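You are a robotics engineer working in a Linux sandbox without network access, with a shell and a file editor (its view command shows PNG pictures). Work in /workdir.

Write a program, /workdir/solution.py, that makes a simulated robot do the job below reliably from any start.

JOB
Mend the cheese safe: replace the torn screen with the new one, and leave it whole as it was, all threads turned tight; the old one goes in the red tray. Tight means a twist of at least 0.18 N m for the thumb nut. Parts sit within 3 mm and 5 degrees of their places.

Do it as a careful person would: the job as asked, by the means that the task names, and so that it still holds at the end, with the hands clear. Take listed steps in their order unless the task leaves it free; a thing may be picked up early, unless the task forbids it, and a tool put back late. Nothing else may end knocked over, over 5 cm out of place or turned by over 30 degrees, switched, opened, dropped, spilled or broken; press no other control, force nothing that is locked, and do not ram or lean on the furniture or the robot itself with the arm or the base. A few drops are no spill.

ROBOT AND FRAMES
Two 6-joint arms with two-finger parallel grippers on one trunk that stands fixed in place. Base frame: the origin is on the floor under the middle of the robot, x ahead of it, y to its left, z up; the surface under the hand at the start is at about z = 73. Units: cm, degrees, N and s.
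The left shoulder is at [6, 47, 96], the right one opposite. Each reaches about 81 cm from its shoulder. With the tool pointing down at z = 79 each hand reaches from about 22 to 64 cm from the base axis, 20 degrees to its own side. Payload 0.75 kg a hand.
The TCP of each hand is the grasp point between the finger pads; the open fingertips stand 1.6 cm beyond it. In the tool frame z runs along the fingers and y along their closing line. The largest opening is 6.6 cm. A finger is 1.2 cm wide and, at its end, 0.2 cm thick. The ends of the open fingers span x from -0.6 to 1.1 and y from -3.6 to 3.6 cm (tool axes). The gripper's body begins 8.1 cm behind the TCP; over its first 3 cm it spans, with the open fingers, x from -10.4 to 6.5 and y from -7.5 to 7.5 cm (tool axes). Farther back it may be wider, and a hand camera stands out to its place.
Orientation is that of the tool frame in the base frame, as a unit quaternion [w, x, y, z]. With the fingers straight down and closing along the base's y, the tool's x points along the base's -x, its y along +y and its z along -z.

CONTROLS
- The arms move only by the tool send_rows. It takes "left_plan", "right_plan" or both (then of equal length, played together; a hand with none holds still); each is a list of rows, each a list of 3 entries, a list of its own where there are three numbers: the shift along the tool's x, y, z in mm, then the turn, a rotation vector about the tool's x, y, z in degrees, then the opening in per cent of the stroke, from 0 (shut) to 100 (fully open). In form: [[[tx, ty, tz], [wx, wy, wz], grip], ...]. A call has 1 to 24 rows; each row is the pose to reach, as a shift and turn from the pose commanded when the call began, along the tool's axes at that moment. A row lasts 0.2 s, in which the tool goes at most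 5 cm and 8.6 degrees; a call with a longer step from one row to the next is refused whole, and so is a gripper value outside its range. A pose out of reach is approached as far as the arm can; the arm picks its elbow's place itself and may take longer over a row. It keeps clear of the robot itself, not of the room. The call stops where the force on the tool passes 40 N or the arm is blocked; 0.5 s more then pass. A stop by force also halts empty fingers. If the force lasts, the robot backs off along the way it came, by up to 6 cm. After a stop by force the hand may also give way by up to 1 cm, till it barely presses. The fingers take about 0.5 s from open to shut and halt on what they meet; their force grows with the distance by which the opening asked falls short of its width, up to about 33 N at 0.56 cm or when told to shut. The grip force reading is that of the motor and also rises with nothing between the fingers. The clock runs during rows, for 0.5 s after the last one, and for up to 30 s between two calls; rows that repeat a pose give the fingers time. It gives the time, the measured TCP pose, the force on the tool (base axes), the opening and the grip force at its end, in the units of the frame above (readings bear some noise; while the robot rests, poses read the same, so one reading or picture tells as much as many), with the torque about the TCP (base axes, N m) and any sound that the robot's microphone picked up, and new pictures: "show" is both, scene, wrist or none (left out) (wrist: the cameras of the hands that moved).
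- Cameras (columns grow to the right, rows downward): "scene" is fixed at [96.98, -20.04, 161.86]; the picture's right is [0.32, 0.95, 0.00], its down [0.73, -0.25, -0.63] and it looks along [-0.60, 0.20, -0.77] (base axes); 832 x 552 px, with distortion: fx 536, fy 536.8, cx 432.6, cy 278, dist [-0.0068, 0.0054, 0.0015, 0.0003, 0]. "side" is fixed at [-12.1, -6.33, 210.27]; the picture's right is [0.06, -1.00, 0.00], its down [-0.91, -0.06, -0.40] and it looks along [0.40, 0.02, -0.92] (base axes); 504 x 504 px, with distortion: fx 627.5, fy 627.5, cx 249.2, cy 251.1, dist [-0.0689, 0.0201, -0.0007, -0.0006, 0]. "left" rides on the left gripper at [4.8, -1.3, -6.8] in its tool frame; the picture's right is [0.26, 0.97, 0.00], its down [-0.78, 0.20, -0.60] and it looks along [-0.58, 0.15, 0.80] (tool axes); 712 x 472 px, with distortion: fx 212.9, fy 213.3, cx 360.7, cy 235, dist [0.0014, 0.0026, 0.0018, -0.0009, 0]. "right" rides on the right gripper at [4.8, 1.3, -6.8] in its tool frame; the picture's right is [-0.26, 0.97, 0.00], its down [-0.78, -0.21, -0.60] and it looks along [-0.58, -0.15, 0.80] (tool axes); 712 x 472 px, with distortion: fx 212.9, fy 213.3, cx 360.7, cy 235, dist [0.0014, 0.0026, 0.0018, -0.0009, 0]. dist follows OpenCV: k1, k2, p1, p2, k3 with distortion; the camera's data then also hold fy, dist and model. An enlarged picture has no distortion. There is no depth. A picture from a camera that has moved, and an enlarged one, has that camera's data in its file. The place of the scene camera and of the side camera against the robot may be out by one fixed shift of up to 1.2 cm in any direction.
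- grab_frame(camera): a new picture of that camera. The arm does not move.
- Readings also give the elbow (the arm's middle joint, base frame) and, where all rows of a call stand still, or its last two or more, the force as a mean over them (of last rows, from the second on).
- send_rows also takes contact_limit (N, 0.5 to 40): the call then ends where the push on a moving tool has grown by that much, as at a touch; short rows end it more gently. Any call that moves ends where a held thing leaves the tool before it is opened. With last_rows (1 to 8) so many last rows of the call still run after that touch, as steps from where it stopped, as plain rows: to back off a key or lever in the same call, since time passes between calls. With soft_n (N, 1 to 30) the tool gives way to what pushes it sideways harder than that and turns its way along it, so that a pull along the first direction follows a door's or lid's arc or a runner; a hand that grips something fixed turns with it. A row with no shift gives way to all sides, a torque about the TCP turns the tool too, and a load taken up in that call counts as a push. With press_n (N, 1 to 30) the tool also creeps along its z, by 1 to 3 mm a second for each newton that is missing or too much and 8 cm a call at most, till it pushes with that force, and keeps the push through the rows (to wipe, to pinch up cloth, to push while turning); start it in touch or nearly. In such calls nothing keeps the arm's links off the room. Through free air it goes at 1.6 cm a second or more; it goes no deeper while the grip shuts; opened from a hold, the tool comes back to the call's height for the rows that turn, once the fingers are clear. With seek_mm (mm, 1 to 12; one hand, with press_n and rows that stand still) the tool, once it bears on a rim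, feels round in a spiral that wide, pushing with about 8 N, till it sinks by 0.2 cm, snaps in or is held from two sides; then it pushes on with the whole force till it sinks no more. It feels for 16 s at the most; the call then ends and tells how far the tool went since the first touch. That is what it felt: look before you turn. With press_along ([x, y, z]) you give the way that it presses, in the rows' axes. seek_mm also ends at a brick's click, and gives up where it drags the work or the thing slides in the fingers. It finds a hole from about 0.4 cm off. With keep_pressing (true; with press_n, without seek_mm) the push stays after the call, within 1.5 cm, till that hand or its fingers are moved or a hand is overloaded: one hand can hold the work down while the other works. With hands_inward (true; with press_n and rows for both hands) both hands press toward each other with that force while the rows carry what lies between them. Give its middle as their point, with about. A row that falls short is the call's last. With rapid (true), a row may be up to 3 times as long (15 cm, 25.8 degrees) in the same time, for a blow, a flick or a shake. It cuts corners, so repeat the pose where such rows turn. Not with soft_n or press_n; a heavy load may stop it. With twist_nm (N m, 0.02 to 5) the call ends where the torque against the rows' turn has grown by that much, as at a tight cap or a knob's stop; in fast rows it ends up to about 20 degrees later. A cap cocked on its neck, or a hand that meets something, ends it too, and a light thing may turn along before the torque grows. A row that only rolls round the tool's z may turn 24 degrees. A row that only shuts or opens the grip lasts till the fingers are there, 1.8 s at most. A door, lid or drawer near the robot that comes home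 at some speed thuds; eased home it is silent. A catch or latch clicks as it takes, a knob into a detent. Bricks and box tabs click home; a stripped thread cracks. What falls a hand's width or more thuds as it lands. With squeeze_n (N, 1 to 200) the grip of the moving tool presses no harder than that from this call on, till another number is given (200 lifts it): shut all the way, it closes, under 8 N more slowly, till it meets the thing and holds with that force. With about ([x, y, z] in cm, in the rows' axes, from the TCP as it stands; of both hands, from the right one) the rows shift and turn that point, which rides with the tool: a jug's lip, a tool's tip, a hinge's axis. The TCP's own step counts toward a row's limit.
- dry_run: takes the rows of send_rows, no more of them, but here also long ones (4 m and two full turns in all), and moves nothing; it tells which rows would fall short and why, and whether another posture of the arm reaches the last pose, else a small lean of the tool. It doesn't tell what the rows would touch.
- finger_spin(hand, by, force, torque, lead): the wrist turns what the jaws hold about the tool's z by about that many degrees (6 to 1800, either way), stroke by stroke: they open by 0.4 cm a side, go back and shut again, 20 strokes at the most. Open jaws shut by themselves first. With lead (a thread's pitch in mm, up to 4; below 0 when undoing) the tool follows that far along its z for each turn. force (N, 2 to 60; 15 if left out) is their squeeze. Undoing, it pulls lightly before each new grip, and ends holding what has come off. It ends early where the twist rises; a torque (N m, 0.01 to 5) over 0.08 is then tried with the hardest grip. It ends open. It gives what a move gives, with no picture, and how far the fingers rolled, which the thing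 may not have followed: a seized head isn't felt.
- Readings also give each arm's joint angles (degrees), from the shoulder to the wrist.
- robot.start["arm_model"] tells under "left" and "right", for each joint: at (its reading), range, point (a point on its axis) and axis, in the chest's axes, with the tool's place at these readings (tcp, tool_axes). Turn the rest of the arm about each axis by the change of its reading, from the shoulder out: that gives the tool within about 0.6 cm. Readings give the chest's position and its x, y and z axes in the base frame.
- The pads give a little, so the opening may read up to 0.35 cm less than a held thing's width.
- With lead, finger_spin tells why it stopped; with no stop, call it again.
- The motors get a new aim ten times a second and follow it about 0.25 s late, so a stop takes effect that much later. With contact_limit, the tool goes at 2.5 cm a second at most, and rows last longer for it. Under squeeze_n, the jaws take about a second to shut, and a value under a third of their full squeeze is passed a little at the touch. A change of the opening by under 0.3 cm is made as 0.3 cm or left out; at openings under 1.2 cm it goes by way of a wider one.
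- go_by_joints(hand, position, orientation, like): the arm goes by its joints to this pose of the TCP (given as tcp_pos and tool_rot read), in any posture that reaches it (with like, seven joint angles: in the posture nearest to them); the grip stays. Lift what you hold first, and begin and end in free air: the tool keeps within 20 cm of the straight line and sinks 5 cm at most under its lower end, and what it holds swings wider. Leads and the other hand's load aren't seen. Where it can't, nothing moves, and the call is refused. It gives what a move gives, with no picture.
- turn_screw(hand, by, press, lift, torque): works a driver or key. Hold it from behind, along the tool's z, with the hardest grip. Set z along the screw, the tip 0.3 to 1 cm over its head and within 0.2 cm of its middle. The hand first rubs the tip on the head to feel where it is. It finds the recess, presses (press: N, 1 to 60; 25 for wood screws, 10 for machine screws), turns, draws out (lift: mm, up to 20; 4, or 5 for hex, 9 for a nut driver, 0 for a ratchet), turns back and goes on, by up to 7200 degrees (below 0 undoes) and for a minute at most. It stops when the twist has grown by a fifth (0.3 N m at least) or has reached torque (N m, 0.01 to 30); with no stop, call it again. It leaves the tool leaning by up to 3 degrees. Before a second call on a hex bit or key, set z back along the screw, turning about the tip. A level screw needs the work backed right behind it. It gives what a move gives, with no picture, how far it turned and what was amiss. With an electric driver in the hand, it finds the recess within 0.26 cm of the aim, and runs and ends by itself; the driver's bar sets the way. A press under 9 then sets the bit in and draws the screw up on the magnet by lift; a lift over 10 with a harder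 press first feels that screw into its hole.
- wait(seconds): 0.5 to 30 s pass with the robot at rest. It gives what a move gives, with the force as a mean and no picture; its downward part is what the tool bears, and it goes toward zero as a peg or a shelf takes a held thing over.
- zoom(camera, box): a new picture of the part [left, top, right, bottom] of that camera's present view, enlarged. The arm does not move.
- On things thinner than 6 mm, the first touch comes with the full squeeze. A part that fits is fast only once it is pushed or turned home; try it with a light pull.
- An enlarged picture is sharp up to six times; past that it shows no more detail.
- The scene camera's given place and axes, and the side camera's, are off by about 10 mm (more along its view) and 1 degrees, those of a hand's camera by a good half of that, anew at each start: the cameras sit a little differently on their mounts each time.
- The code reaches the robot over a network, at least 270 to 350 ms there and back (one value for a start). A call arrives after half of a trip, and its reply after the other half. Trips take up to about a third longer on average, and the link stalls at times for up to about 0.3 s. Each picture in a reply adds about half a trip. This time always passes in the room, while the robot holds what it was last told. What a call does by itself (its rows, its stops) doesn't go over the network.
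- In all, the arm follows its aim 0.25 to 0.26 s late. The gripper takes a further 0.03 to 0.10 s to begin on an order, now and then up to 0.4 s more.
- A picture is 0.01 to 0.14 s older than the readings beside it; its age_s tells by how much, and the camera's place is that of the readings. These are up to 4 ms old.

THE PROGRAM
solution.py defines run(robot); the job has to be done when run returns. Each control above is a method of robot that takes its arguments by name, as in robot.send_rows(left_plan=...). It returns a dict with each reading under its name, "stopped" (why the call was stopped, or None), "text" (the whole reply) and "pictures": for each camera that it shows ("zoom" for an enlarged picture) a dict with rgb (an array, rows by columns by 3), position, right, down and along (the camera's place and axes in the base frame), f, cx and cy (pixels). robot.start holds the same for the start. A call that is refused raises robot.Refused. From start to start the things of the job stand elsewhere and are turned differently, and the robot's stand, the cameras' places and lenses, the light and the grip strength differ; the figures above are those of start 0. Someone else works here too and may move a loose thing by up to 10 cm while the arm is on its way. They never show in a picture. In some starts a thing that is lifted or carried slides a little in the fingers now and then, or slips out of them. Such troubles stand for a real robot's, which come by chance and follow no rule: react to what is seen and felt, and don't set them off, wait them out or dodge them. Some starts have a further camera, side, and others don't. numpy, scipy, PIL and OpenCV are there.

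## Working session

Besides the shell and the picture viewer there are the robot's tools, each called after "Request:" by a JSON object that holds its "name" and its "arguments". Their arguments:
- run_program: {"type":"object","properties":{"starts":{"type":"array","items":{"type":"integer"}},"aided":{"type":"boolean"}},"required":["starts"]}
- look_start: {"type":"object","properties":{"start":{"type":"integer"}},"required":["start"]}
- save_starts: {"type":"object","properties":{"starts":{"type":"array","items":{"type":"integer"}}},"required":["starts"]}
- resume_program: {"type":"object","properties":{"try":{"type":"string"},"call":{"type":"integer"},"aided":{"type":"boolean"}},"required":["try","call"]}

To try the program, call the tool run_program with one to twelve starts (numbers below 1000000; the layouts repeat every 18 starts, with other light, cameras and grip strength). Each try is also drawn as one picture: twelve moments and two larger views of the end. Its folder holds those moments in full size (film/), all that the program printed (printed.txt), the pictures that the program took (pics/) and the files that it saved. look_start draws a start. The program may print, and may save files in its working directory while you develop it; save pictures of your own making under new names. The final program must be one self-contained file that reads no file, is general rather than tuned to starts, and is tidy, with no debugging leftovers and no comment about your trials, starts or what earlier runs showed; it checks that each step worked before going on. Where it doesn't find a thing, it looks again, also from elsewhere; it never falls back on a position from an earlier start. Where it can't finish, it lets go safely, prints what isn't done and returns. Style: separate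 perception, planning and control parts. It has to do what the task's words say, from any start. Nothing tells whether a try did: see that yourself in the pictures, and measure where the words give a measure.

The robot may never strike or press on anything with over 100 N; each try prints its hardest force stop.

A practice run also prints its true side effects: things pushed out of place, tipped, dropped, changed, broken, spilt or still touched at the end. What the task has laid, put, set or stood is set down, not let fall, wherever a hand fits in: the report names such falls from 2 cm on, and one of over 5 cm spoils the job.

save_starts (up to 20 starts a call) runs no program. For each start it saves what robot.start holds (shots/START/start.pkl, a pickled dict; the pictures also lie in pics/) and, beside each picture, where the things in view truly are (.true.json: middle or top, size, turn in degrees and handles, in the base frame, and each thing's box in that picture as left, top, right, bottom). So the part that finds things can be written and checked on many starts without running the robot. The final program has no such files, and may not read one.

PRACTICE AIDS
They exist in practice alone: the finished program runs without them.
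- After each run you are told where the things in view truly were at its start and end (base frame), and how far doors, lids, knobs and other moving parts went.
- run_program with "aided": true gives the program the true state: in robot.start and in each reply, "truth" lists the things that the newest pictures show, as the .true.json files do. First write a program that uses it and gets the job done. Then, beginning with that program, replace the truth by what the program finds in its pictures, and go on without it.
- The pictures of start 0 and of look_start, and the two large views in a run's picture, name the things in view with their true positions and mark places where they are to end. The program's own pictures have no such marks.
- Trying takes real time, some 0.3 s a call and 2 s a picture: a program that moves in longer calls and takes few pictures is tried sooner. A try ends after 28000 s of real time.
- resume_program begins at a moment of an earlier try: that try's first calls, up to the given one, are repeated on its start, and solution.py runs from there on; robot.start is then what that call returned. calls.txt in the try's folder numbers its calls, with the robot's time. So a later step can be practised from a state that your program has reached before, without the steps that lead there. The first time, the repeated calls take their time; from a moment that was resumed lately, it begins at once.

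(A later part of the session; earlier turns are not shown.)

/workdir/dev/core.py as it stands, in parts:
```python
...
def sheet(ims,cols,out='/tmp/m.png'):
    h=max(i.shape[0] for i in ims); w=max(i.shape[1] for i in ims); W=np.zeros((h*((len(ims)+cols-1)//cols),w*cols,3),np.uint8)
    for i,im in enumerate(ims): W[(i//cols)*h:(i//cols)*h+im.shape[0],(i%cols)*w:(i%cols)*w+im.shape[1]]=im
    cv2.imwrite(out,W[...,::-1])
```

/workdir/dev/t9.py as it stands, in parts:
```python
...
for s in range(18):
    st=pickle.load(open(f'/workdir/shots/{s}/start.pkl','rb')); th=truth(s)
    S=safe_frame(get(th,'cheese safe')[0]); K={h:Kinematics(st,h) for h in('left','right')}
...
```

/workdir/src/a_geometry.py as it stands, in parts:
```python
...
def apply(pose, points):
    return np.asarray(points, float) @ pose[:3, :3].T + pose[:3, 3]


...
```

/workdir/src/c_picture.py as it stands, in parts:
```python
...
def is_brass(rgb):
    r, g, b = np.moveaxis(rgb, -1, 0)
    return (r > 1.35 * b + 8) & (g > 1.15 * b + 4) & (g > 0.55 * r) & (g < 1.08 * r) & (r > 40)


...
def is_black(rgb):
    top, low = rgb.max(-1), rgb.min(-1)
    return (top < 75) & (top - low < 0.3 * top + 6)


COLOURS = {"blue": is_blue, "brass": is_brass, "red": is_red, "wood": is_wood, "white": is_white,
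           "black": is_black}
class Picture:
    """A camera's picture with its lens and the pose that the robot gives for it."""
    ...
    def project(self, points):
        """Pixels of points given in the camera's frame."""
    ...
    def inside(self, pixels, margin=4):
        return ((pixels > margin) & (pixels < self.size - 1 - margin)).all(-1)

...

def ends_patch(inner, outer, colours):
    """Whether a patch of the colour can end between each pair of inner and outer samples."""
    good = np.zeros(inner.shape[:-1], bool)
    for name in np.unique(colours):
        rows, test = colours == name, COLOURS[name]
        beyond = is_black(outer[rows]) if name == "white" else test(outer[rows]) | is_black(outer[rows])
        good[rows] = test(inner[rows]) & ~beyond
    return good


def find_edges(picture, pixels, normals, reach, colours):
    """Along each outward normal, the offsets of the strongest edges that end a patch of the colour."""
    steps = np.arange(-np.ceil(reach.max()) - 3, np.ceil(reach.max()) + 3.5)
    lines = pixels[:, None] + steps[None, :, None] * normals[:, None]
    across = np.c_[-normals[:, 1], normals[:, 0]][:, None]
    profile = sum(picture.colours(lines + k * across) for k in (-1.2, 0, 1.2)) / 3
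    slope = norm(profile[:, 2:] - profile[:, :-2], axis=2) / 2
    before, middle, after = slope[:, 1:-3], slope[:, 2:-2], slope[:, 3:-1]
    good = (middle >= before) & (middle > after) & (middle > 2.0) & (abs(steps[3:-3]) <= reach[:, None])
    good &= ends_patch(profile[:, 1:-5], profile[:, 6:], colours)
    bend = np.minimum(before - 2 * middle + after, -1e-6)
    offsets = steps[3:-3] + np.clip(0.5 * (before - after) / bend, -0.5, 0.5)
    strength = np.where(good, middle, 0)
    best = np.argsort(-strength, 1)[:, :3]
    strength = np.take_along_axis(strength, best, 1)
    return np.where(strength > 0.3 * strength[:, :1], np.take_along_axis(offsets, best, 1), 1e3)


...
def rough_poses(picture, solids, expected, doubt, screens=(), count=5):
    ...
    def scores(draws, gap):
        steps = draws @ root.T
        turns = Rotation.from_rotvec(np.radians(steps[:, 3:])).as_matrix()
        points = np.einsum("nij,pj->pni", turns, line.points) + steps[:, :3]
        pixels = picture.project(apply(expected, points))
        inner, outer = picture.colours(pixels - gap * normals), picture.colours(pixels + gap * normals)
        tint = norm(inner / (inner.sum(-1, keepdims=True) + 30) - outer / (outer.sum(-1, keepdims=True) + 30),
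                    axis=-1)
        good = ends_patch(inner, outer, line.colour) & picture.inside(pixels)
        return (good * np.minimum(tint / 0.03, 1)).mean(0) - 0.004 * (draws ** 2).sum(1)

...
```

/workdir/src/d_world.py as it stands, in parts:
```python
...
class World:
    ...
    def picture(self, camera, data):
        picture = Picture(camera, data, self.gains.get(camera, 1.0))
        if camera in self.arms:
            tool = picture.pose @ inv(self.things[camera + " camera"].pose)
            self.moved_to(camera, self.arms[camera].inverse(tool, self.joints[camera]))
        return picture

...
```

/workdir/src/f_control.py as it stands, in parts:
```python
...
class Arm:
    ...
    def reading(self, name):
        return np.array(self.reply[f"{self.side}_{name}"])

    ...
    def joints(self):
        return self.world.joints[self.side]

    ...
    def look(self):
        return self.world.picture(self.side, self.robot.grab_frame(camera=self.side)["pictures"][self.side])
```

```bash
cd /workdir; cat > dev/short.py <<'E'
import sys,re
for l in open(sys.argv[1]):
    if l.startswith(('     see','ck')): continue
    l=re.sub(r'\s+',' ',l.rstrip()).replace('cheese safe','S').replace('thumb nut','N').replace('[ ','[')
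    print(l[:int(sys.argv[2]) if len(sys.argv)>2 else 200])
E
python dev/short.py runs/008_start0/log.txt | grep -v "^ turned" | cut -c1-170 | tail -52; echo; python dev/short.py runs/008_start1/log.txt | cut -c1-190| head -32
```

```text
 err end [-0.06 0.28 -0.1 -0.15 -0.35 0.46]
 held nut [-7.72 7.73 16.36] off home [-0.16 -0.42 0.17] [S [44.9, 12.7, 81.8] -83.0 0] [N [36.3, 19.5, 90.6] -150.0 0] [N [53.5, 5.9, 90.0] -83.0 0]
stroke 7 turned 2100 nut [-7.72 7.73 16.36] off home [-0.1 -0.36 0.17] [S [44.9, 12.7, 81.8] -83.0 0] [N [36.3, 19.5, 90.6] -150.0 0] [N [53.5, 5.9, 90.0] -83.0 0]
 err [0.36 -0.03 -0.21 -0.06 0.49 -0.45]
 settle [0.2 -0.15 -0.03]
 err end [-0.04 0.25 0.02 -0.42 -0.26 -0.05]
 held nut [-7.72 7.73 16.36] off home [-0.17 -0.39 0.17] [S [44.9, 12.7, 81.8] -83.0 0] [N [36.4, 19.5, 90.6] 150.0 1] [N [53.5, 5.9, 90.0] -83.0 0]
stroke 8 turned 2400 nut [-7.72 7.73 16.35] off home [-0.09 -0.35 0.17] [S [44.9, 12.7, 81.8] -83.0 0] [N [36.3, 19.5, 90.6] 151.0 0] [N [53.5, 5.9, 90.0] -83.0 0]
 err [0.26 -0.02 -0.01 0.11 0.24 -0.7 ]
 settle [0.24 -0.07 0.03]
 err end [-0.01 0.24 0.09 -0.31 -0.38 0.48]
 held nut [-7.72 7.73 16.35] off home [-0.16 -0.34 0.17] [S [44.9, 12.7, 81.8] -83.0 0] [N [36.4, 19.5, 90.6] 91.0 1] [N [53.5, 5.9, 90.0] -83.0 0]
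stroke 9 turned 2700 nut [-7.72 7.73 16.35] off home [-0.06 -0.31 0.17] [S [44.9, 12.7, 81.8] -83.0 0] [N [36.4, 19.5, 90.6] 91.0 0] [N [53.5, 5.9, 90.0] -83.0 0]
 err [0.24 0.04 -0.04 -0.03 0.31 -0.57]
 settle [0.19 -0.09 -0.05]
 err end [0.11 0.16 -0.09 -0.13 -0.1 0.54]
 held nut [-7.72 7.73 16.35] off home [-0.09 -0.36 0.17] [S [45.0, 12.7, 81.8] -84.0 0] [N [36.5, 19.5, 90.6] 30.0 1] [N [53.6, 5.9, 90.0] -84.0 0]
stroke 10 turned 3000 nut [-7.72 7.73 16.35] off home [0. -0.33 0.17] [S [45.0, 12.7, 81.8] -84.0 0] [N [36.5, 19.5, 90.6] 31.0 0] [N [53.6, 5.9, 90.0] -84.0 0]
 err [0.25 0.03 -0.15 0.03 0.32 -0.4 ]
 settle [0.2 -0.04 -0.1 ]
 err end [0.09 0.25 -0.03 -0.14 -0.13 0.82]
 held nut [-7.72 7.73 16.35] off home [-0.12 -0.42 0.17] [S [45.0, 12.7, 81.8] -83.0 0] [N [36.4, 19.5, 90.6] -31.0 0] [N [53.6, 5.9, 90.0] -83.0 0]
stroke 11 turned 3300 nut [-7.72 7.73 16.35] off home [-0.03 -0.38 0.17] [S [45.0, 12.7, 81.8] -83.0 0] [N [36.4, 19.5, 90.6] -31.0 0] [N [53.6, 5.9, 90.0] -83.0 0]
 err [0.26 0.05 -0.11 -0.11 0.35 -0.58]
 settle [0.25 0.1 -0.21]
 err end [0.17 0.25 -0.1 -0.13 0.06 0.87]
 held nut [-7.72 7.73 16.35] off home [-0.08 -0.54 0.17] [S [45.0, 12.6, 81.8] -83.0 0] [N [36.4, 19.3, 90.6] -91.0 0] [N [53.7, 5.8, 90.0] -83.0 0]
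stroke 12 turned 3600 nut [-7.72 7.73 16.35] off home [-0.01 -0.49 0.17] [S [45.0, 12.6, 81.8] -83.0 0] [N [36.4, 19.3, 90.6] -91.0 0] [N [53.7, 5.8, 90.0] -83.0 0]
 err [0.37 -0.08 -0.17 -0.04 0.58 -0.65]
 settle [0.28 -0.05 0.07]
 err end [0.01 0.26 0.14 -0.35 -0.33 0.57]
 held nut [-7.72 7.73 16.35] off home [-0.1 -0.56 0.17] [S [45.0, 12.6, 81.8] -83.0 0] [N [36.4, 19.3, 90.6] -152.0 0] [N [53.7, 5.8, 90.0] -83.0 0]
stroke 13 turned 3900 nut [-7.72 7.73 16.35] off home [-0.02 -0.53 0.17] [S [45.0, 12.6, 81.8] -83.0 0] [N [36.4, 19.3, 90.6] -152.0 0] [N [53.7, 5.8, 90.0] -83.0 0]
 err [0.34 -0.08 0.04 0.06 0.31 -0.73]
 settle [0.22 -0.17 0.09]
 err end [0.01 0.18 0.11 -0.13 -0.45 0.34]
 held nut [-7.72 7.73 16.35] off home [-0.05 -0.54 0.17] [S [45.1, 12.6, 81.8] -83.0 0] [N [36.5, 19.3, 90.6] 150.0 1] [N [53.7, 5.8, 90.0] -83.0 0]
stroke 14 turned 4200 nut [-7.72 7.73 16.64] off home [0.03 -0.52 0.46] [S [45.1, 12.6, 81.8] -83.0 0] [N [36.5, 19.3, 90.6] 150.0 0] [N [53.7, 5.8, 90.0] -83.0 0]
 err [0.24 0.15 0.16 -0.3 0.32 -0.43]
 settle [0.14 -0.07 0.1 ]
 err end [0.01 0.03 -0.01 -0.21 -0.05 0.1 ]
 held nut [-7.72 7.73 16.65] off home [0.13 -0.4 0.46] [S [45.2, 12.6, 81.8] -84.0 0] [N [36.6, 19.5, 90.7] 87.0 0] [N [53.7, 5.8, 90.0] -84.0 0]
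stroke 15 turned 4500 nut [-7.72 7.73 16.73] off home [0.22 -0.34 0.55] [S [45.2, 12.6, 81.8] -84.0 0] [N [36.6, 19.5, 90.6] 87.0 0] [N [53.7, 5.8, 90.0] -84.0 0]
 err [0.2 0.15 -0.06 -0.13 0.23 -0.08]
 settle [0.23 -0. -0. ]
 err end [0.01 0.18 -0.03 -0.17 -0.14 0.07]
 held nut [-7.72 7.73 16.72] off home [0.12 -0.42 0.54] [S [45.2, 12.6, 81.8] -84.0 0] [N [36.6, 19.5, 90.7] 28.0 0] [N [53.7, 5.8, 90.0] -84.0 0]
stroke 16 turned 4800 nut [-7.72 7.73 16.77] off home [0.23 -0.36 0.6 ] [S [45.2, 12.6, 81.8] -84.0 0] [N [36.6, 19.5, 90.6] 28.0 0] [N [53.7, 5.8, 90.0] -84.0 0]
 err [0.15 0.03 -0.14 -0.11 0.26 -0.14]
 settle [0.15 -0.1 0.03]
 err end [0.05 0.19 0.09 -0.46 0.07 -0.1 ]
 held nut [-7.71 7.73 16.8 ] off home [0.17 -0.47 0.63] [S [45.2, 12.6, 81.8] -84.0 0] [N [36.6, 19.4, 90.6] -30.0 1] [N [53.7, 5.8, 90.0] -84.0 0]

right 43.104357090839656 36 28
above nut [7.73 -7.76 16.2 ] off home [-0.07 -0.01 0. ] [S [47.0, 7.0, 81.8] -87.0 0] [N [38.9, 14.4, 90.0] -87.0 0] [N [55.2, -0.3, 90.0] -87.0 0]
stroke 0 turned 0 nut [7.73 -7.76 16.2 ] off home [-0.09 -0.08 0. ] [S [47.0, 7.0, 81.8] -87.0 0] [N [38.9, 14.4, 90.0] -87.0 0] [N [55.2, -0.3, 90.0] -87.0 0]
 err [0.07 0.02 0.39 0.27 0.34 -0.09]
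 settle [0.13 0.09 0.28]
 turned n36 t77.2 P[55.77 -1.1 91.06] F[4.1 1.5 3.3] Tq[-0.35 0.12 0.02] o2.46 g18.5 q[36.53 53.65 39.4 24.71 59.53 -40.8 ]
 err end [0.22 -0.24 0.02 -0. 0.3 0.16]
 held nut [7.74 -7.76 16.18] off home [0.08 -0.05 -0.02] [S [47.1, 7.0, 81.8] -86.0 0] [N [38.9, 14.2, 90.0] -86.0 0] [N [55.4, -0.2, 90.0] -32.0 0]
stroke 1 turned 56 nut [7.73 -7.77 16.2 ] off home [0.15 -0.01 -0. ] [S [47.2, 7.0, 81.8] -86.0 0] [N [38.9, 14.2, 90.0] -86.0 0] [N [55.4, -0.2, 90.0] -32.0 0]
 err [-0.05 0.26 -0.37 -0.41 -0.08 0.19]
 settle [-0.19 0.17 0.08]
 turned n40 t86.0 P[55.83 -1.05 91.19] F[-17.2 -12.6 -0.3] Tq[-0.08 -0.3 -0.16] o2.46 g19.4 q[36.54 53.6 39.25 24.68 59.45 -40.7 ]
 err end [0.08 -0.28 -0.06 0.16 0.11 0.21]
 held nut [7.73 -7.77 16.2 ] off home [0.08 -0.24 -0. ] [S [47.2, 6.9, 81.8] -87.0 0] [N [39.1, 14.2, 90.0] -87.0 0] [N [55.3, -0.5, 90.0] 25.0 0]
stroke 2 turned 112 nut [7.73 -7.77 16.22] off home [0.1 -0.21 0.01] [S [47.2, 6.9, 81.8] -87.0 0] [N [39.1, 14.2, 90.0] -87.0 0] [N [55.4, -0.5, 90.0] 25.0 0]
 err [-0.04 0.09 -0.22 -0.44 -0.08 0.01]
 settle [-0.09 0.03 0.01]
 turned n43 t93.6 P[55.83 -1.23 91.32] F[-19.2 -13.7 -0.2] Tq[-0.08 -0.23 -0.1 ] o2.46 g18.8 q[36.41 53.21 39.71 24.7 59.5 -40.8 ]
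 err end [0.11 -0.27 -0.23 0.16 0.2 0.28]
 held nut [7.73 -7.77 16.22] off home [0.08 -0.38 0.02] [S [47.2, 6.8, 81.8] -87.0 0] [N [39.1, 14.1, 90.0] -87.0 0] [N [55.4, -0.6, 90.0] 82.0 0]
stroke 3 turned 168 nut [7.72 -7.77 16.25] off home [0.11 -0.35 0.04] [S [47.2, 6.8, 81.8] -87.0 0] [N [39.1, 14.1, 90.0] -87.0 0] [N [55.4, -0.6, 90.0] 83.0 0]
 err [-0.01 0.19 -0.23 -0.36 0.17 -0.02]
 settle [0.1 -0.05 -0.06]
 turned n47 t101.9 P[55.89 -1.25 91.35] F[-18.5 -13.5 -0.7] Tq[-0.02 -0.19 -0.18] o2.48 g18.7 q[36.32 53.08 39.97 24.91 59.18 -41.3 ]
 err end [0.01 -0.27 -0.2 0.23 -0.04 0.02]
 held nut [7.72 -7.77 16.25] off home [0.16 -0.36 0.03] [S [47.3, 6.7, 81.8] -87.0 0] [N [39.1, 14.1, 90.0] -87.0 0] [N [55.5, -0.6, 90.1] 140.0 0]
stroke 4 turned 224 nut [7.72 -7.77 16.26] off home [0.19 -0.31 0.05] [S [47.3, 6.7, 81.8] -87.0 0] [N [39.1, 14.1, 90.0] -87.0 0] [N [55.5, -0.6, 90.1] 140.0 0]
 err [-0.16 0.08 -0.24 -0.27 -0.07 -0.23]
 settle [0.12 0.04 0.37]
 turned n51 t110.6 P[55.94 -1.4 90.91] F[-19. -14. -1.4] Tq[-0.04 -0.25 -0.21] o2.5 g19.3 q[36.26 53.62 39.5 24.49 59.69 -40.9 ]
 err end [0.42 -0.33 0.05 0.18 0.65 0.3 ]
 held nut [7.72 -7.77 16.26] off home [0.21 -0.42 0.04] [S [47.3, 6.7, 81.8] -87.0 0] [N [39.2, 14.0, 90.0] -87.0 0] [N [55.5, -0.6, 90.1] -164.0 0]
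```

```bash
cd /workdir; python dev/short.py runs/008_start4/log.txt | grep -E "^(stroke| held|right|left| !!| settle)" | cut -c1-175
```

```text
right 48.113628058329745 36 66
stroke 0 turned 0 nut [7.75 -7.75 16.2 ] off home [-0.05 -0.11 0.03] [S [40.3, 8.0, 81.8] -96.0 0] [N [33.5, 16.6, 90.0] -96.0 0] [N [47.1, -0.6, 90.0] -96.0 0]
 settle [0.12 0.03 0.18]
 held nut [7.75 -7.75 16.2 ] off home [-0.12 -0.17 0.01] [S [40.5, 7.9, 81.8] -96.0 0] [N [33.5, 16.3, 90.0] -96.0 0] [N [47.4, -0.6, 90.0] 36.0 0]
stroke 1 turned 132 nut [7.75 -7.75 16.21] off home [-0.07 -0.07 0.02] [S [40.5, 7.9, 81.8] -96.0 0] [N [33.5, 16.3, 90.0] -96.0 0] [N [47.4, -0.6, 90.0] 36.0 0]
 settle [0.02 0.08 -0.01]
 held nut [7.75 -7.74 16.21] off home [-0.06 -0.12 0.02] [S [40.6, 7.9, 81.8] -95.0 0] [N [33.6, 16.3, 90.0] -95.0 0] [N [47.5, -0.6, 90.1] 164.0 0]
stroke 2 turned 264 nut [7.75 -7.74 16.25] off home [-0.01 -0.03 0.05] [S [40.6, 7.9, 81.8] -95.0 0] [N [33.6, 16.3, 90.0] -95.0 0] [N [47.5, -0.6, 90.1] 164.0 0]
 held nut [7.75 -7.74 16.25] off home [0.15 -0.07 0.06] [S [40.7, 7.8, 81.8] -95.0 0] [N [33.6, 16.2, 90.0] -95.0 0] [N [47.7, -0.6, 90.1] -66.0 0]
stroke 3 turned 396 nut [7.75 -7.74 16.28] off home [0.14 -0.03 0.09] [S [40.7, 7.8, 81.8] -95.0 0] [N [33.6, 16.2, 90.0] -95.0 0] [N [47.7, -0.6, 90.1] -66.0 0]
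 held nut [7.74 -7.73 16.28] off home [0.2 -0.2 0.1] [S [40.8, 7.7, 81.8] -95.0 0] [N [33.7, 16.1, 90.0] -95.0 0] [N [47.8, -0.7, 90.1] 67.0 0]
stroke 4 turned 528 nut [7.74 -7.73 16.32] off home [0.24 -0.19 0.12] [S [40.8, 7.7, 81.8] -95.0 0] [N [33.7, 16.1, 90.0] -95.0 0] [N [47.8, -0.7, 90.1] 67.0 0]
 settle [0.07 -0.05 -0.05]
 held nut [7.74 -7.73 16.32] off home [0.29 -0.22 0.13] [S [40.8, 7.7, 81.8] -95.0 0] [N [33.7, 16.0, 90.0] -95.0 0] [N [47.9, -0.7, 90.2] -164.0 0]
stroke 5 turned 660 nut [7.74 -7.73 16.35] off home [0.33 -0.17 0.15] [S [40.8, 7.7, 81.8] -95.0 0] [N [33.7, 16.0, 90.0] -95.0 0] [N [47.9, -0.7, 90.2] -164.0 0]
 held nut [7.74 -7.73 16.35] off home [0.39 -0.29 0.15] [S [40.9, 7.6, 81.8] -95.0 0] [N [33.8, 15.9, 90.0] -95.0 0] [N [47.9, -0.8, 90.2] -32.0 0]
stroke 6 turned 792 nut [7.74 -7.73 16.39] off home [0.38 -0.27 0.19] [S [40.9, 7.6, 81.8] -95.0 0] [N [33.8, 15.9, 90.0] -95.0 0] [N [47.9, -0.8, 90.2] -32.0 0]
 held nut [7.74 -7.73 16.39] off home [0.41 -0.41 0.2 ] [S [40.9, 7.4, 81.8] -95.0 0] [N [33.8, 15.8, 90.0] -95.0 0] [N [48.0, -0.9, 90.3] 99.0 0]
stroke 7 turned 924 nut [7.74 -7.73 16.42] off home [0.43 -0.39 0.23] [S [40.9, 7.4, 81.8] -95.0 0] [N [33.8, 15.8, 90.0] -95.0 0] [N [48.0, -0.9, 90.3] 99.0 0]
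 held nut [7.74 -7.72 16.42] off home [0.55 -0.41 0.23] [S [41.0, 7.4, 81.8] -95.0 0] [N [33.9, 15.8, 90.0] -95.0 0] [N [48.1, -0.9, 90.3] -131.0 0]
stroke 8 turned 1056 nut [7.74 -7.72 16.46] off home [0.57 -0.39 0.26] [S [41.0, 7.4, 81.8] -95.0 0] [N [33.9, 15.8, 90.0] -95.0 0] [N [48.1, -0.9, 90.3] -131.0 0]
 held nut [7.74 -7.72 16.46] off home [0.69 -0.44 0.27] [S [41.1, 7.4, 81.8] -94.0 0] [N [33.9, 15.7, 90.0] -94.0 0] [N [48.2, -0.9, 90.3] 1.0 0]
stroke 9 turned 1188 nut [7.74 -7.72 16.49] off home [0.73 -0.38 0.3 ] [S [41.1, 7.4, 81.8] -94.0 0] [N [33.9, 15.7, 90.0] -94.0 0] [N [48.2, -0.9, 90.3] 2.0 0]
 held nut [7.73 -7.72 16.5 ] off home [0.84 -0.48 0.3 ] [S [41.2, 7.3, 81.8] -94.0 0] [N [34.0, 15.5, 90.0] -94.0 0] [N [48.4, -1.0, 90.4] 131.0 0]
stroke 10 turned 1320 nut [7.73 -7.72 16.5 ] off home [0.88 -0.5 0.3 ] [S [41.2, 7.3, 81.8] -94.0 0] [N [34.0, 15.5, 90.0] -94.0 0] [N [48.4, -1.0, 90.4] 131.0 0]
 held nut [7.73 -7.72 16.5 ] off home [1.05 -0.52 0.3 ] [S [41.3, 7.1, 81.8] -93.0 0] [N [34.0, 15.3, 90.0] -93.0 0] [N [48.5, -1.0, 90.4] -99.0 0]
stroke 11 turned 1452 nut [7.73 -7.72 16.5 ] off home [1.07 -0.59 0.3 ] [S [41.3, 7.1, 81.8] -93.0 0] [N [34.0, 15.3, 90.0] -93.0 0] [N [48.5, -1.0, 90.4] -99.0 0]
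 held nut [7.73 -7.72 16.5 ] off home [1.19 -0.65 0.3 ] [S [41.4, 7.0, 81.8] -93.0 0] [N [34.1, 15.2, 90.0] -93.0 0] [N [48.7, -1.2, 90.4] 35.0 0]
stroke 12 turned 1584 nut [7.73 -7.72 16.5 ] off home [1.21 -0.68 0.3 ] [S [41.4, 7.0, 81.8] -93.0 0] [N [34.1, 15.2, 90.0] -93.0 0] [N [48.7, -1.2, 90.4] 35.0 0]
 held nut [7.73 -7.72 16.5 ] off home [1.33 -0.61 0.3 ] [S [41.4, 7.0, 81.8] -93.0 0] [N [34.1, 15.1, 90.0] -93.0 0] [N [48.8, -1.1, 90.5] 164.0 0]
stroke 13 turned 1716 nut [7.73 -7.72 16.5 ] off home [1.34 -0.64 0.3 ] [S [41.4, 7.0, 81.8] -93.0 0] [N [34.1, 15.1, 90.0] -93.0 0] [N [48.8, -1.1, 90.5] 164.0 0]
 held nut [7.73 -7.72 16.5 ] off home [1.35 -0.72 0.3 ] [S [41.5, 6.9, 81.8] -93.0 0] [N [34.1, 15.1, 90.0] -93.0 0] [N [48.8, -1.2, 90.5] -65.0 0]
stroke 14 turned 1848 nut [7.73 -7.72 16.67] off home [1.31 -0.68 0.47] [S [41.5, 6.9, 81.8] -93.0 0] [N [34.1, 15.1, 90.0] -93.0 0] [N [48.8, -1.2, 90.5] -65.0 0]
 held nut [7.73 -7.72 16.67] off home [1.36 -0.82 0.47] [S [41.5, 6.8, 81.8] -93.0 0] [N [34.1, 14.9, 90.0] -93.0 0] [N [48.9, -1.3, 90.5] 67.0 0]
stroke 15 turned 1980 nut [7.73 -7.72 16.71] off home [1.36 -0.78 0.52] [S [41.5, 6.8, 81.8] -93.0 0] [N [34.1, 14.9, 90.0] -93.0 0] [N [48.9, -1.3, 90.5] 67.0 0]
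 held nut [7.73 -7.72 16.71] off home [1.5 -0.8 0.52] [S [41.6, 6.8, 81.8] -92.0 0] [N [34.2, 14.8, 90.0] -92.0 0] [N [49.0, -1.3, 90.6] -163.0 0]
stroke 16 turned 2112 nut [7.73 -7.72 16.75] off home [1.48 -0.8 0.56] [S [41.6, 6.8, 81.8] -92.0 0] [N [34.2, 14.8, 90.0] -92.0 0] [N [49.0, -1.3, 90.6] -163.0 0]
 settle [0.12 -0.01 0.25]
 held nut [7.73 -7.72 16.75] off home [1.67 -0.83 0.57] [S [41.7, 6.7, 81.8] -92.0 0] [N [34.2, 14.7, 90.0] -92.0 0] [N [49.1, -1.3, 90.9] -31.0 1]
stroke 17 turned 2244 nut [7.73 -7.72 16.77] off home [1.59 -0.82 0.58] [S [41.7, 6.7, 81.8] -92.0 0] [N [34.2, 14.7, 90.0] -92.0 0] [N [49.1, -1.4, 90.6] -30.0 0]
 settle [-0.01 -0.18 0.65]
 held nut [7.73 -7.72 16.77] off home [1.91 -0.72 0.58] [S [41.8, 6.7, 81.8] -92.0 0] [N [34.2, 14.7, 90.0] -92.0 0] [N [48.7, -0.6, 91.6] 99.0 1]
stroke 18 turned 2376 nut [7.73 -7.72 16.77] off home [1.86 -0.79 0.58] [S [41.8, 6.7, 81.8] -92.0 0] [N [34.2, 14.7, 90.0] -92.0 0] [N [50.3, -0.5, 90.4] 89.0 49]
 settle [0.36 -0.3 0.08]
 !! call 80 send_rows {'heard': 'thud'}
 held nut [7.72 -7.72 16.77] off home [2.32 -1.06 0.59] [S [42.4, 6.4, 81.8] -93.0 0] [N [35.0, 14.5, 90.0] -93.0 0] [N [56.2, 5.2, 73.8] 27.0 180]
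stroke 19 turned 2508 nut [7.72 -7.72 16.77] off home [2.3 -1.18 0.58] [S [42.4, 6.4, 81.8] -93.0 0] [N [35.0, 14.5, 90.0] -93.0 0] [N [56.2, 5.2, 73.8] 27.0 180]
 settle [-0.05 0.11 -0.05]
 held nut [7.72 -7.72 16.77] off home [2.36 -1.18 0.59] [S [42.4, 6.4, 81.8] -93.0 0] [N [35.0, 14.5, 90.0] -93.0 0] [N [56.2, 5.2, 73.8] 27.0 180]
stroke 20 turned 2640 nut [7.72 -7.72 16.77] off home [2.32 -1.32 0.58] [S [42.4, 6.4, 81.8] -93.0 0] [N [35.0, 14.5, 90.0] -93.0 0] [N [56.2, 5.2, 73.8] 27.0 180]
 settle [-0.02 0.11 0.44]
 held nut [7.72 -7.72 16.77] off home [2.32 -1.32 0.58] [S [42.4, 6.2, 81.8] -93.0 0] [N [35.2, 14.4, 90.0] -93.0 0] [N [56.2, 5.2, 73.8] 27.0 180]
stroke 21 turned 2772 nut [7.72 -7.72 16.77] off home [2.3 -1.53 0.58] [S [42.5, 6.2, 81.8] -93.0 0] [N [35.2, 14.4, 90.0] -93.0 0] [N [56.2, 5.2, 73.8] 27.0 180]
 settle [0.06 0.08 0.39]
 held nut [7.72 -7.72 16.77] off home [2.28 -1.51 0.58] [S [42.5, 6.2, 81.8] -93.0 0] [N [35.2, 14.4, 90.0] -93.0 0] [N [56.2, 5.2, 73.8] 27.0 180]
stroke 22 turned 2904 nut [7.72 -7.72 16.77] off home [2.27 -1.59 0.58] [S [42.5, 6.2, 81.8] -93.0 0] [N [35.2, 14.4, 90.0] -93.0 0] [N [56.2, 5.2, 73.8] 27.0 180]
 settle [0.02 -0.05 0.35]
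 held nut [7.72 -7.72 16.77] off home [2.22 -1.59 0.58] [S [42.5, 6.1, 81.8] -94.0 0] [N [35.2, 14.3, 90.0] -94.0 0] [N [56.2, 5.2, 73.8] 27.0 180]
stroke 23 turned 3036 nut [7.72 -7.72 16.77] off home [2.26 -1.63 0.58] [S [42.5, 6.1, 81.8] -94.0 0] [N [35.2, 14.3, 90.0] -94.0 0] [N [56.2, 5.2, 73.8] 27.0 180]
 held nut [7.72 -7.72 16.77] off home [2.26 -1.6 0.58] [S [42.5, 6.1, 81.8] -94.0 0] [N [35.2, 14.3, 90.0] -94.0 0] [N [56.2, 5.2, 73.8] 27.0 180]
stroke 24 turned 3168 nut [7.72 -7.71 16.77] off home [2.29 -1.64 0.58] [S [42.5, 6.1, 81.8] -94.0 0] [N [35.2, 14.3, 90.0] -94.0 0] [N [56.2, 5.2, 73.8] 27.0 180]
 settle [-0.02 -0.09 -0.04]
 held nut [7.72 -7.71 16.77] off home [2.3 -1.6 0.58] [S [42.5, 6.1, 81.8] -93.0 0] [N [35.3, 14.3, 90.0] -93.0 0] [N [56.2, 5.2, 73.8] 27.0 180]
stroke 25 turned 3300 nut [7.72 -7.71 16.77] off home [2.31 -1.6 0.58] [S [42.5, 6.1, 81.8] -93.0 0] [N [35.3, 14.3, 90.0] -93.0 0] [N [56.2, 5.2, 73.8] 27.0 180]
 held nut [7.72 -7.71 16.77] off home [2.31 -1.61 0.59] [S [42.5, 6.1, 81.8] -93.0 0] [N [35.3, 14.3, 90.0] -93.0 0] [N [56.2, 5.2, 73.8] 27.0 180]
stroke 26 turned 3432 nut [7.72 -7.71 16.77] off home [2.32 -1.65 0.58] [S [42.5, 6.1, 81.8] -93.0 0] [N [35.3, 14.3, 90.0] -93.0 0] [N [56.2, 5.2, 73.8] 27.0 180]
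 settle [-0.01 -0.16 -0.81]
 held nut [7.72 -7.71 16.77] off home [2.72 -1.51 0.58] [S [42.7, 6.1, 81.8] -92.0 0] [N [35.3, 14.1, 90.0] -92.0 0] [N [56.2, 5.2, 73.8] 27.0 180]
stroke 27 turned 3564 nut [7.72 -7.71 16.77] off home [2.72 -1.51 0.58] [S [44.1, 5.8, 81.8] -83.0 0] [N [35.5, 12.7, 90.0] -83.0 0] [N [56.2, 5.2, 73.8] 27.0 180]
 held nut [7.72 -7.71 16.77] off home [2.72 -1.51 0.58] [S [44.1, 5.8, 81.8] -83.0 0] [N [35.5, 12.7, 90.0] -83.0 0] [N [56.2, 5.2, 73.8] 27.0 180]
stroke 28 turned 3696 nut [7.72 -7.71 16.77] off home [2.72 -1.51 0.58] [S [44.3, 5.7, 81.8] -82.0 0] [N [35.5, 12.3, 90.0] -82.0 0] [N [56.2, 5.2, 73.8] 27.0 180]
 settle [0.07 -0.2 0.26]
 held nut [7.72 -7.71 16.77] off home [2.72 -1.51 0.58] [S [44.3, 5.7, 81.8] -82.0 0] [N [35.5, 12.3, 90.0] -82.0 0] [N [56.2, 5.2, 73.8] 27.0 180]
stroke 29 turned 3828 nut [7.72 -7.71 16.77] off home [2.72 -1.51 0.58] [S [44.4, 5.7, 81.8] -81.0 0] [N [35.5, 12.2, 90.0] -81.0 0] [N [56.2, 5.2, 73.8] 27.0 180]
 held nut [7.72 -7.71 16.77] off home [2.72 -1.51 0.58] [S [44.4, 5.7, 81.8] -81.0 0] [N [35.5, 12.2, 90.0] -81.0 0] [N [56.2, 5.2, 73.8] 27.0 180]
```

```bash
cd /workdir; grep "see left nut0" runs/008_start0/log.txt | cut -c1-90 | sed -n '1,40p' | awk 'NR%3==0'; ls runs/008_start0/pics | tail -5;  ls runs/008_start4/pics | sed -n '60,110p' | grep png | tr '\n' ' '
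```

```text
     see left nut0 0.51 23 [ 0.03 -0.01  0.06 -0.04 -0.02 -0.07] chi 0.5
     see left nut0 0.79 45 [ 0.   -0.    0.05  0.03 -0.01  0.01] chi 0.5
     see left nut0 0.37 17 [-0.01  0.05 -0.    0.03  0.06 -0.07] chi 0.7
     see left nut0 0.53 30 [-0.02 -0.01  0.06  0.02 -0.02  0.06] chi 1.0
     see left nut0 0.06 3 [-0.01  0.03  0.    0.02  0.03 -0.04] chi 0.2
     see left nut0 0.24 14 [-0.02 -0.    0.07  0.03  0.    0.04] chi 0.7
     see left nut0 0.30 15 [-0.02  0.07  0.06  0.07  0.1  -0.09] chi 2.1
     see left nut0 0.52 29 [-0.02 -0.01  0.19  0.02 -0.01  0.07] chi 2.5
     see left nut0 0.36 16 [ 0.01  0.03  0.26 -0.    0.04 -0.11] chi 4.2
     see left nut0 0.56 32 [ 0.03 -0.01  0.34 -0.03 -0.05  0.05] chi 4.3
     see left nut0 0.46 22 [ 0.03  0.02  0.08 -0.04  0.03 -0.12] chi 1.5
126_left.png
130_left.json
130_left.png
131_left.json
131_left.png
064_right.png 066_right.png 067_right.png 069_right.png 070_right.png 072_right.png 073_right.png 075_right.png 076_right.png 078_right.png 079_right.png 081_right.png 082_right.png 084_right.png 085_right.png 087_right.png 088_right.png 089_right.png 091_right.png 092_right.png 093_right.png 095_right.png 096_right.png 100_right.png 101_right.png 104_right.png 
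```

```bash
cd /workdir; python - <<'E'
import cv2,glob,numpy as np
a=sorted(glob.glob('runs/008_start0/pics/*_left.png')); b=sorted(glob.glob('runs/008_start4/pics/*_right.png')); c=sorted(glob.glob('runs/008_start1/pics/*_right.png'))
fs=[a[10],a[11],a[-2],a[-1],b[10],b[11],b[42],b[43],c[10],c[11],c[-2],c[-1]]
ims=[cv2.resize(cv2.imread(f)[130:330,230:490],None,fx=1.5,fy=1.5,interpolation=cv2.INTER_CUBIC) for f in fs]
cv2.imwrite('/tmp/m.png',np.vstack([np.hstack(ims[i:i+4]) for i in(0,4,8)]))
E
```

```text
(no output)
```

View /tmp/m.png

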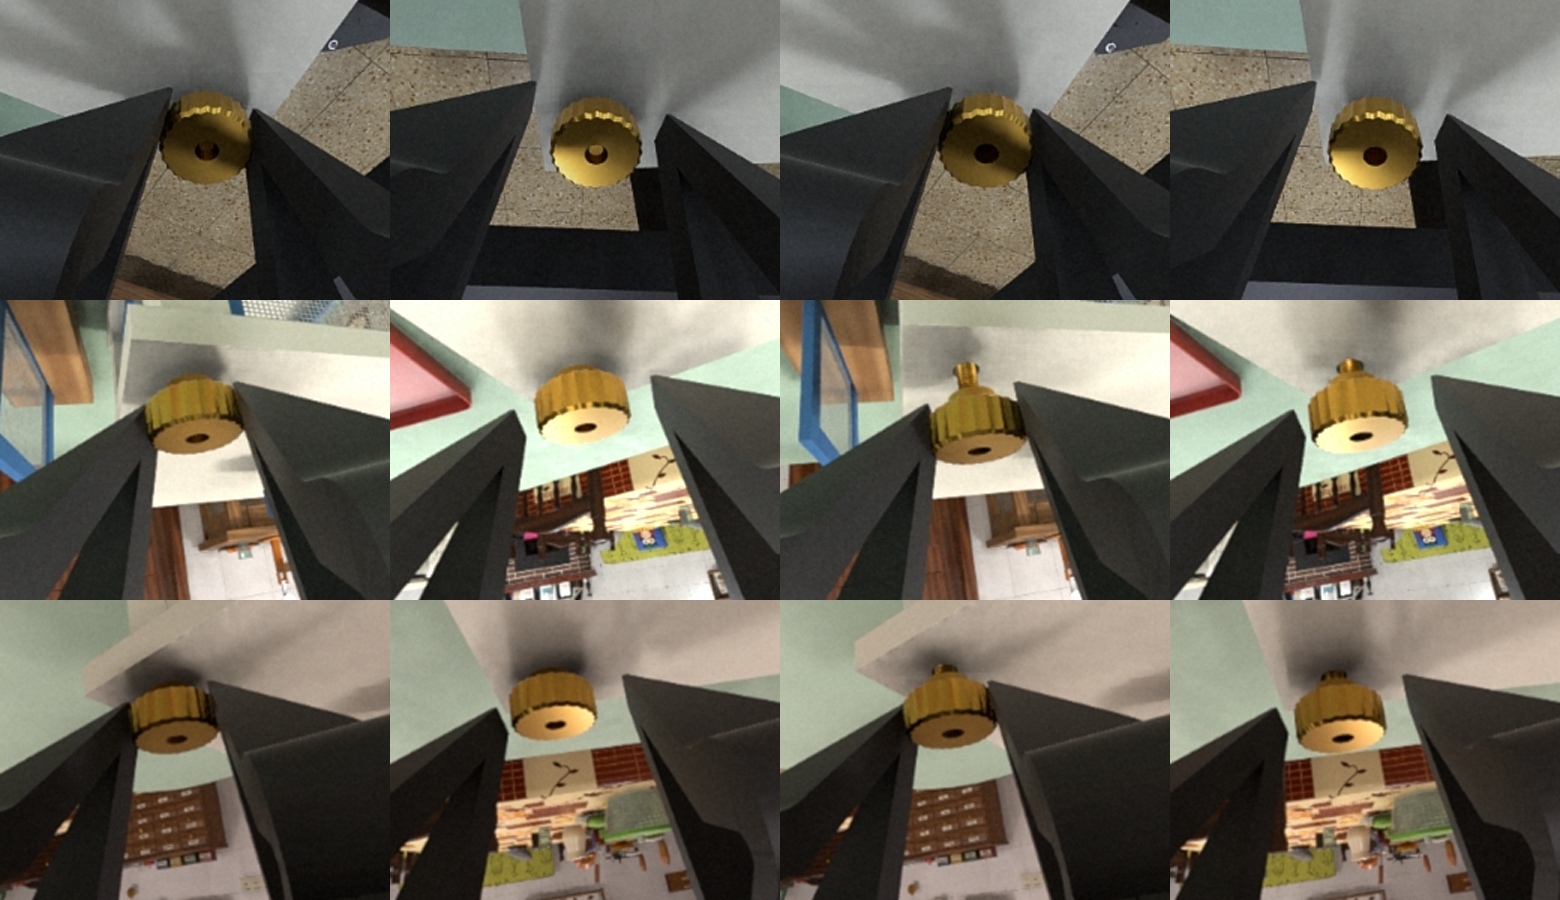

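```bash
cd /workdir/dev; cat > t10.py <<'E'
from core import *
ims=[]
for s in range(18):
    st=pickle.load(open(f'/workdir/shots/{s}/start.pkl','rb'))
    p=Picture('scene',st['pictures']['scene'])
    k=2
    X,Y=np.meshgrid(np.arange(115,0,-1/k),np.arange(80,-70,-1/k),indexing='ij')
    P=apply(inv(p.pose),np.stack([X,Y,0*X+73],-1).reshape(-1,3)); px=p.project(P).reshape(*X.shape,2).astype(np.float32)
    im=cv2.remap(p.rgb,px[...,0],px[...,1],cv2.INTER_LINEAR)
    for y,c in((47,(255,0,0)),(-47,(0,0,255))): cv2.circle(im,(int((80-y)*k),int((115-6)*k)),56*k,c,1)
    cv2.putText(im,str(s),(3,18),0,.6,(255,255,0),2); ims.append(im)
sheet(ims,5)
E
python t10.py
```

```text
(no output)
```

View /tmp/m.png

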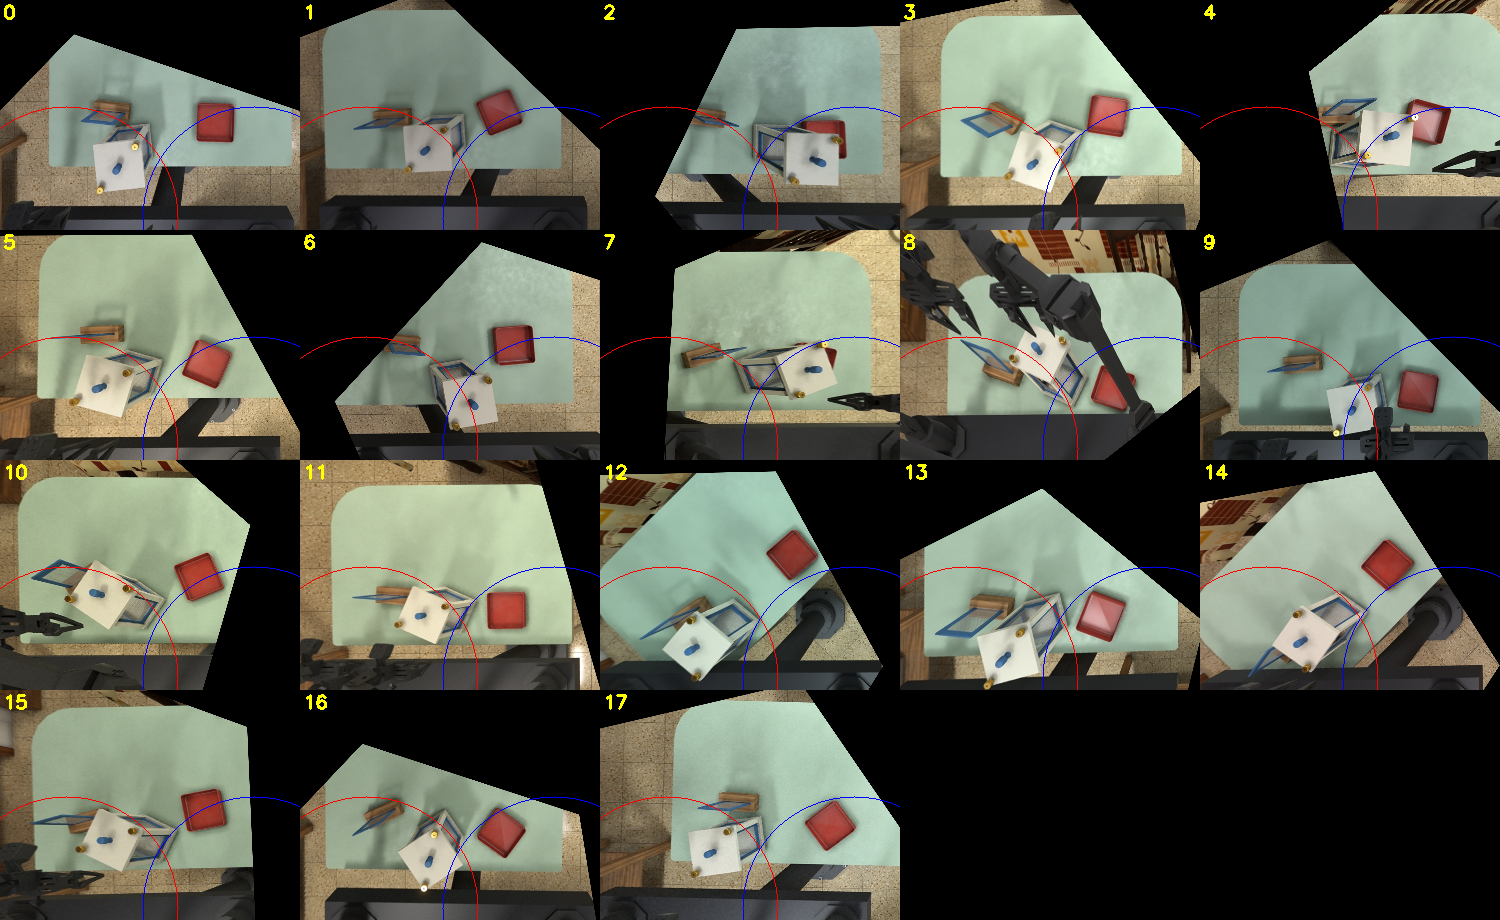

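```bash
cd /workdir; python - <<'E'
s=open('src/c_picture.py').read()
a=s.index('def ends_patch'); b=s.index('def find_edges')
s=s[:a]+'''def paleness(rgb):
    return (rgb.min(-1) + 10) / (rgb.max(-1) + 10)


def ends_patch(inner, outer, colours):
    """Whether a patch of the colour can end between each pair of inner and outer samples."""
    good = np.zeros(inner.shape[:-1], bool)
    for name in np.unique(colours):
        rows, test = colours == name, COLOURS[name]
        good[rows] = test(inner[rows])
        if name != "white":
            good[rows] &= ~test(outer[rows]) | (paleness(outer[rows]) > paleness(inner[rows]) + 0.15)
    return good


'''+s[b:]
s=s.replace("good = ends_patch(inner, outer, line.colour) & picture.inside(pixels)","good = ends_patch(inner, outer, line.colour) & picture.inside(pixels) & ~is_black(outer)")
s=s.replace("(g > 0.55 * r) & (g < 1.08 * r) & (r > 40)","(g > 0.5 * r) & (g < 1.08 * r) & (r > 25)").replace("(r > 1.35 * b + 8) & (g > 1.15 * b + 4)","(r > 1.2 * b + 10) & (g > 1.1 * b + 6)")
open('src/c_picture.py','w').write(s)
s=open('dev/harness.py').read()
s+='''
_send=Arm.send
def _logged(A,commands,grips=None,**o):
    q0=A.joints.copy(); r=_send(A,commands,grips,**o)
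    with open('arm.pkl','ab') as f: pickle.dump(dict(n=A.robot.n,side=A.side,q0=q0,cmds=commands,q=A.joints.copy(),aim=A.aim,lead=A.lead.copy(),sag=A.sag.copy(),opening=A.opening,grip=A.grip,F=A.reading('force'),T=A.reading('wrist_torque'),o=o,stopped=r),f)
    return r
Arm.send=_logged
'''
open('dev/harness.py','w').write(s)
s=open('dev/core.py').read()
s+='''
def loadpic(run,n,cam):
    d=json.load(open(f'/workdir/runs/{run}/pics/{n:03d}_{cam}.json')); d['rgb']=cv2.imread(f'/workdir/runs/{run}/pics/{n:03d}_{cam}.png')[...,::-1].copy(); return d
'''
open('dev/core.py','w').write(s)
E
cat runs/008_start0/pics/131_left.json; tail -4 runs/008_start0/calls.txt | cut -c1-200; grep "^ck" runs/008_start0/log.txt | tail -3
```

```text
{"position": [41.64, 18.65, 98.51], "right": [-0.0126, -0.9989, -0.0443], "down": [-0.8397, -0.0134, 0.5428], "along": [-0.5428, 0.044, -0.8386], "f": 212.9, "cx": 360.7, "cy": 235.0, "fy": 213.3, "dist": [0.0014, 0.0026, 0.0018, -0.0009, 0], "model": "radial", "age_s": 0.04}97 263.0 s send_rows
98 264.0 s send_rows
99 268.9 s send_rows
100 273.4 s send_rows
ck h14 91
ck h15 95
ck h16 99
```

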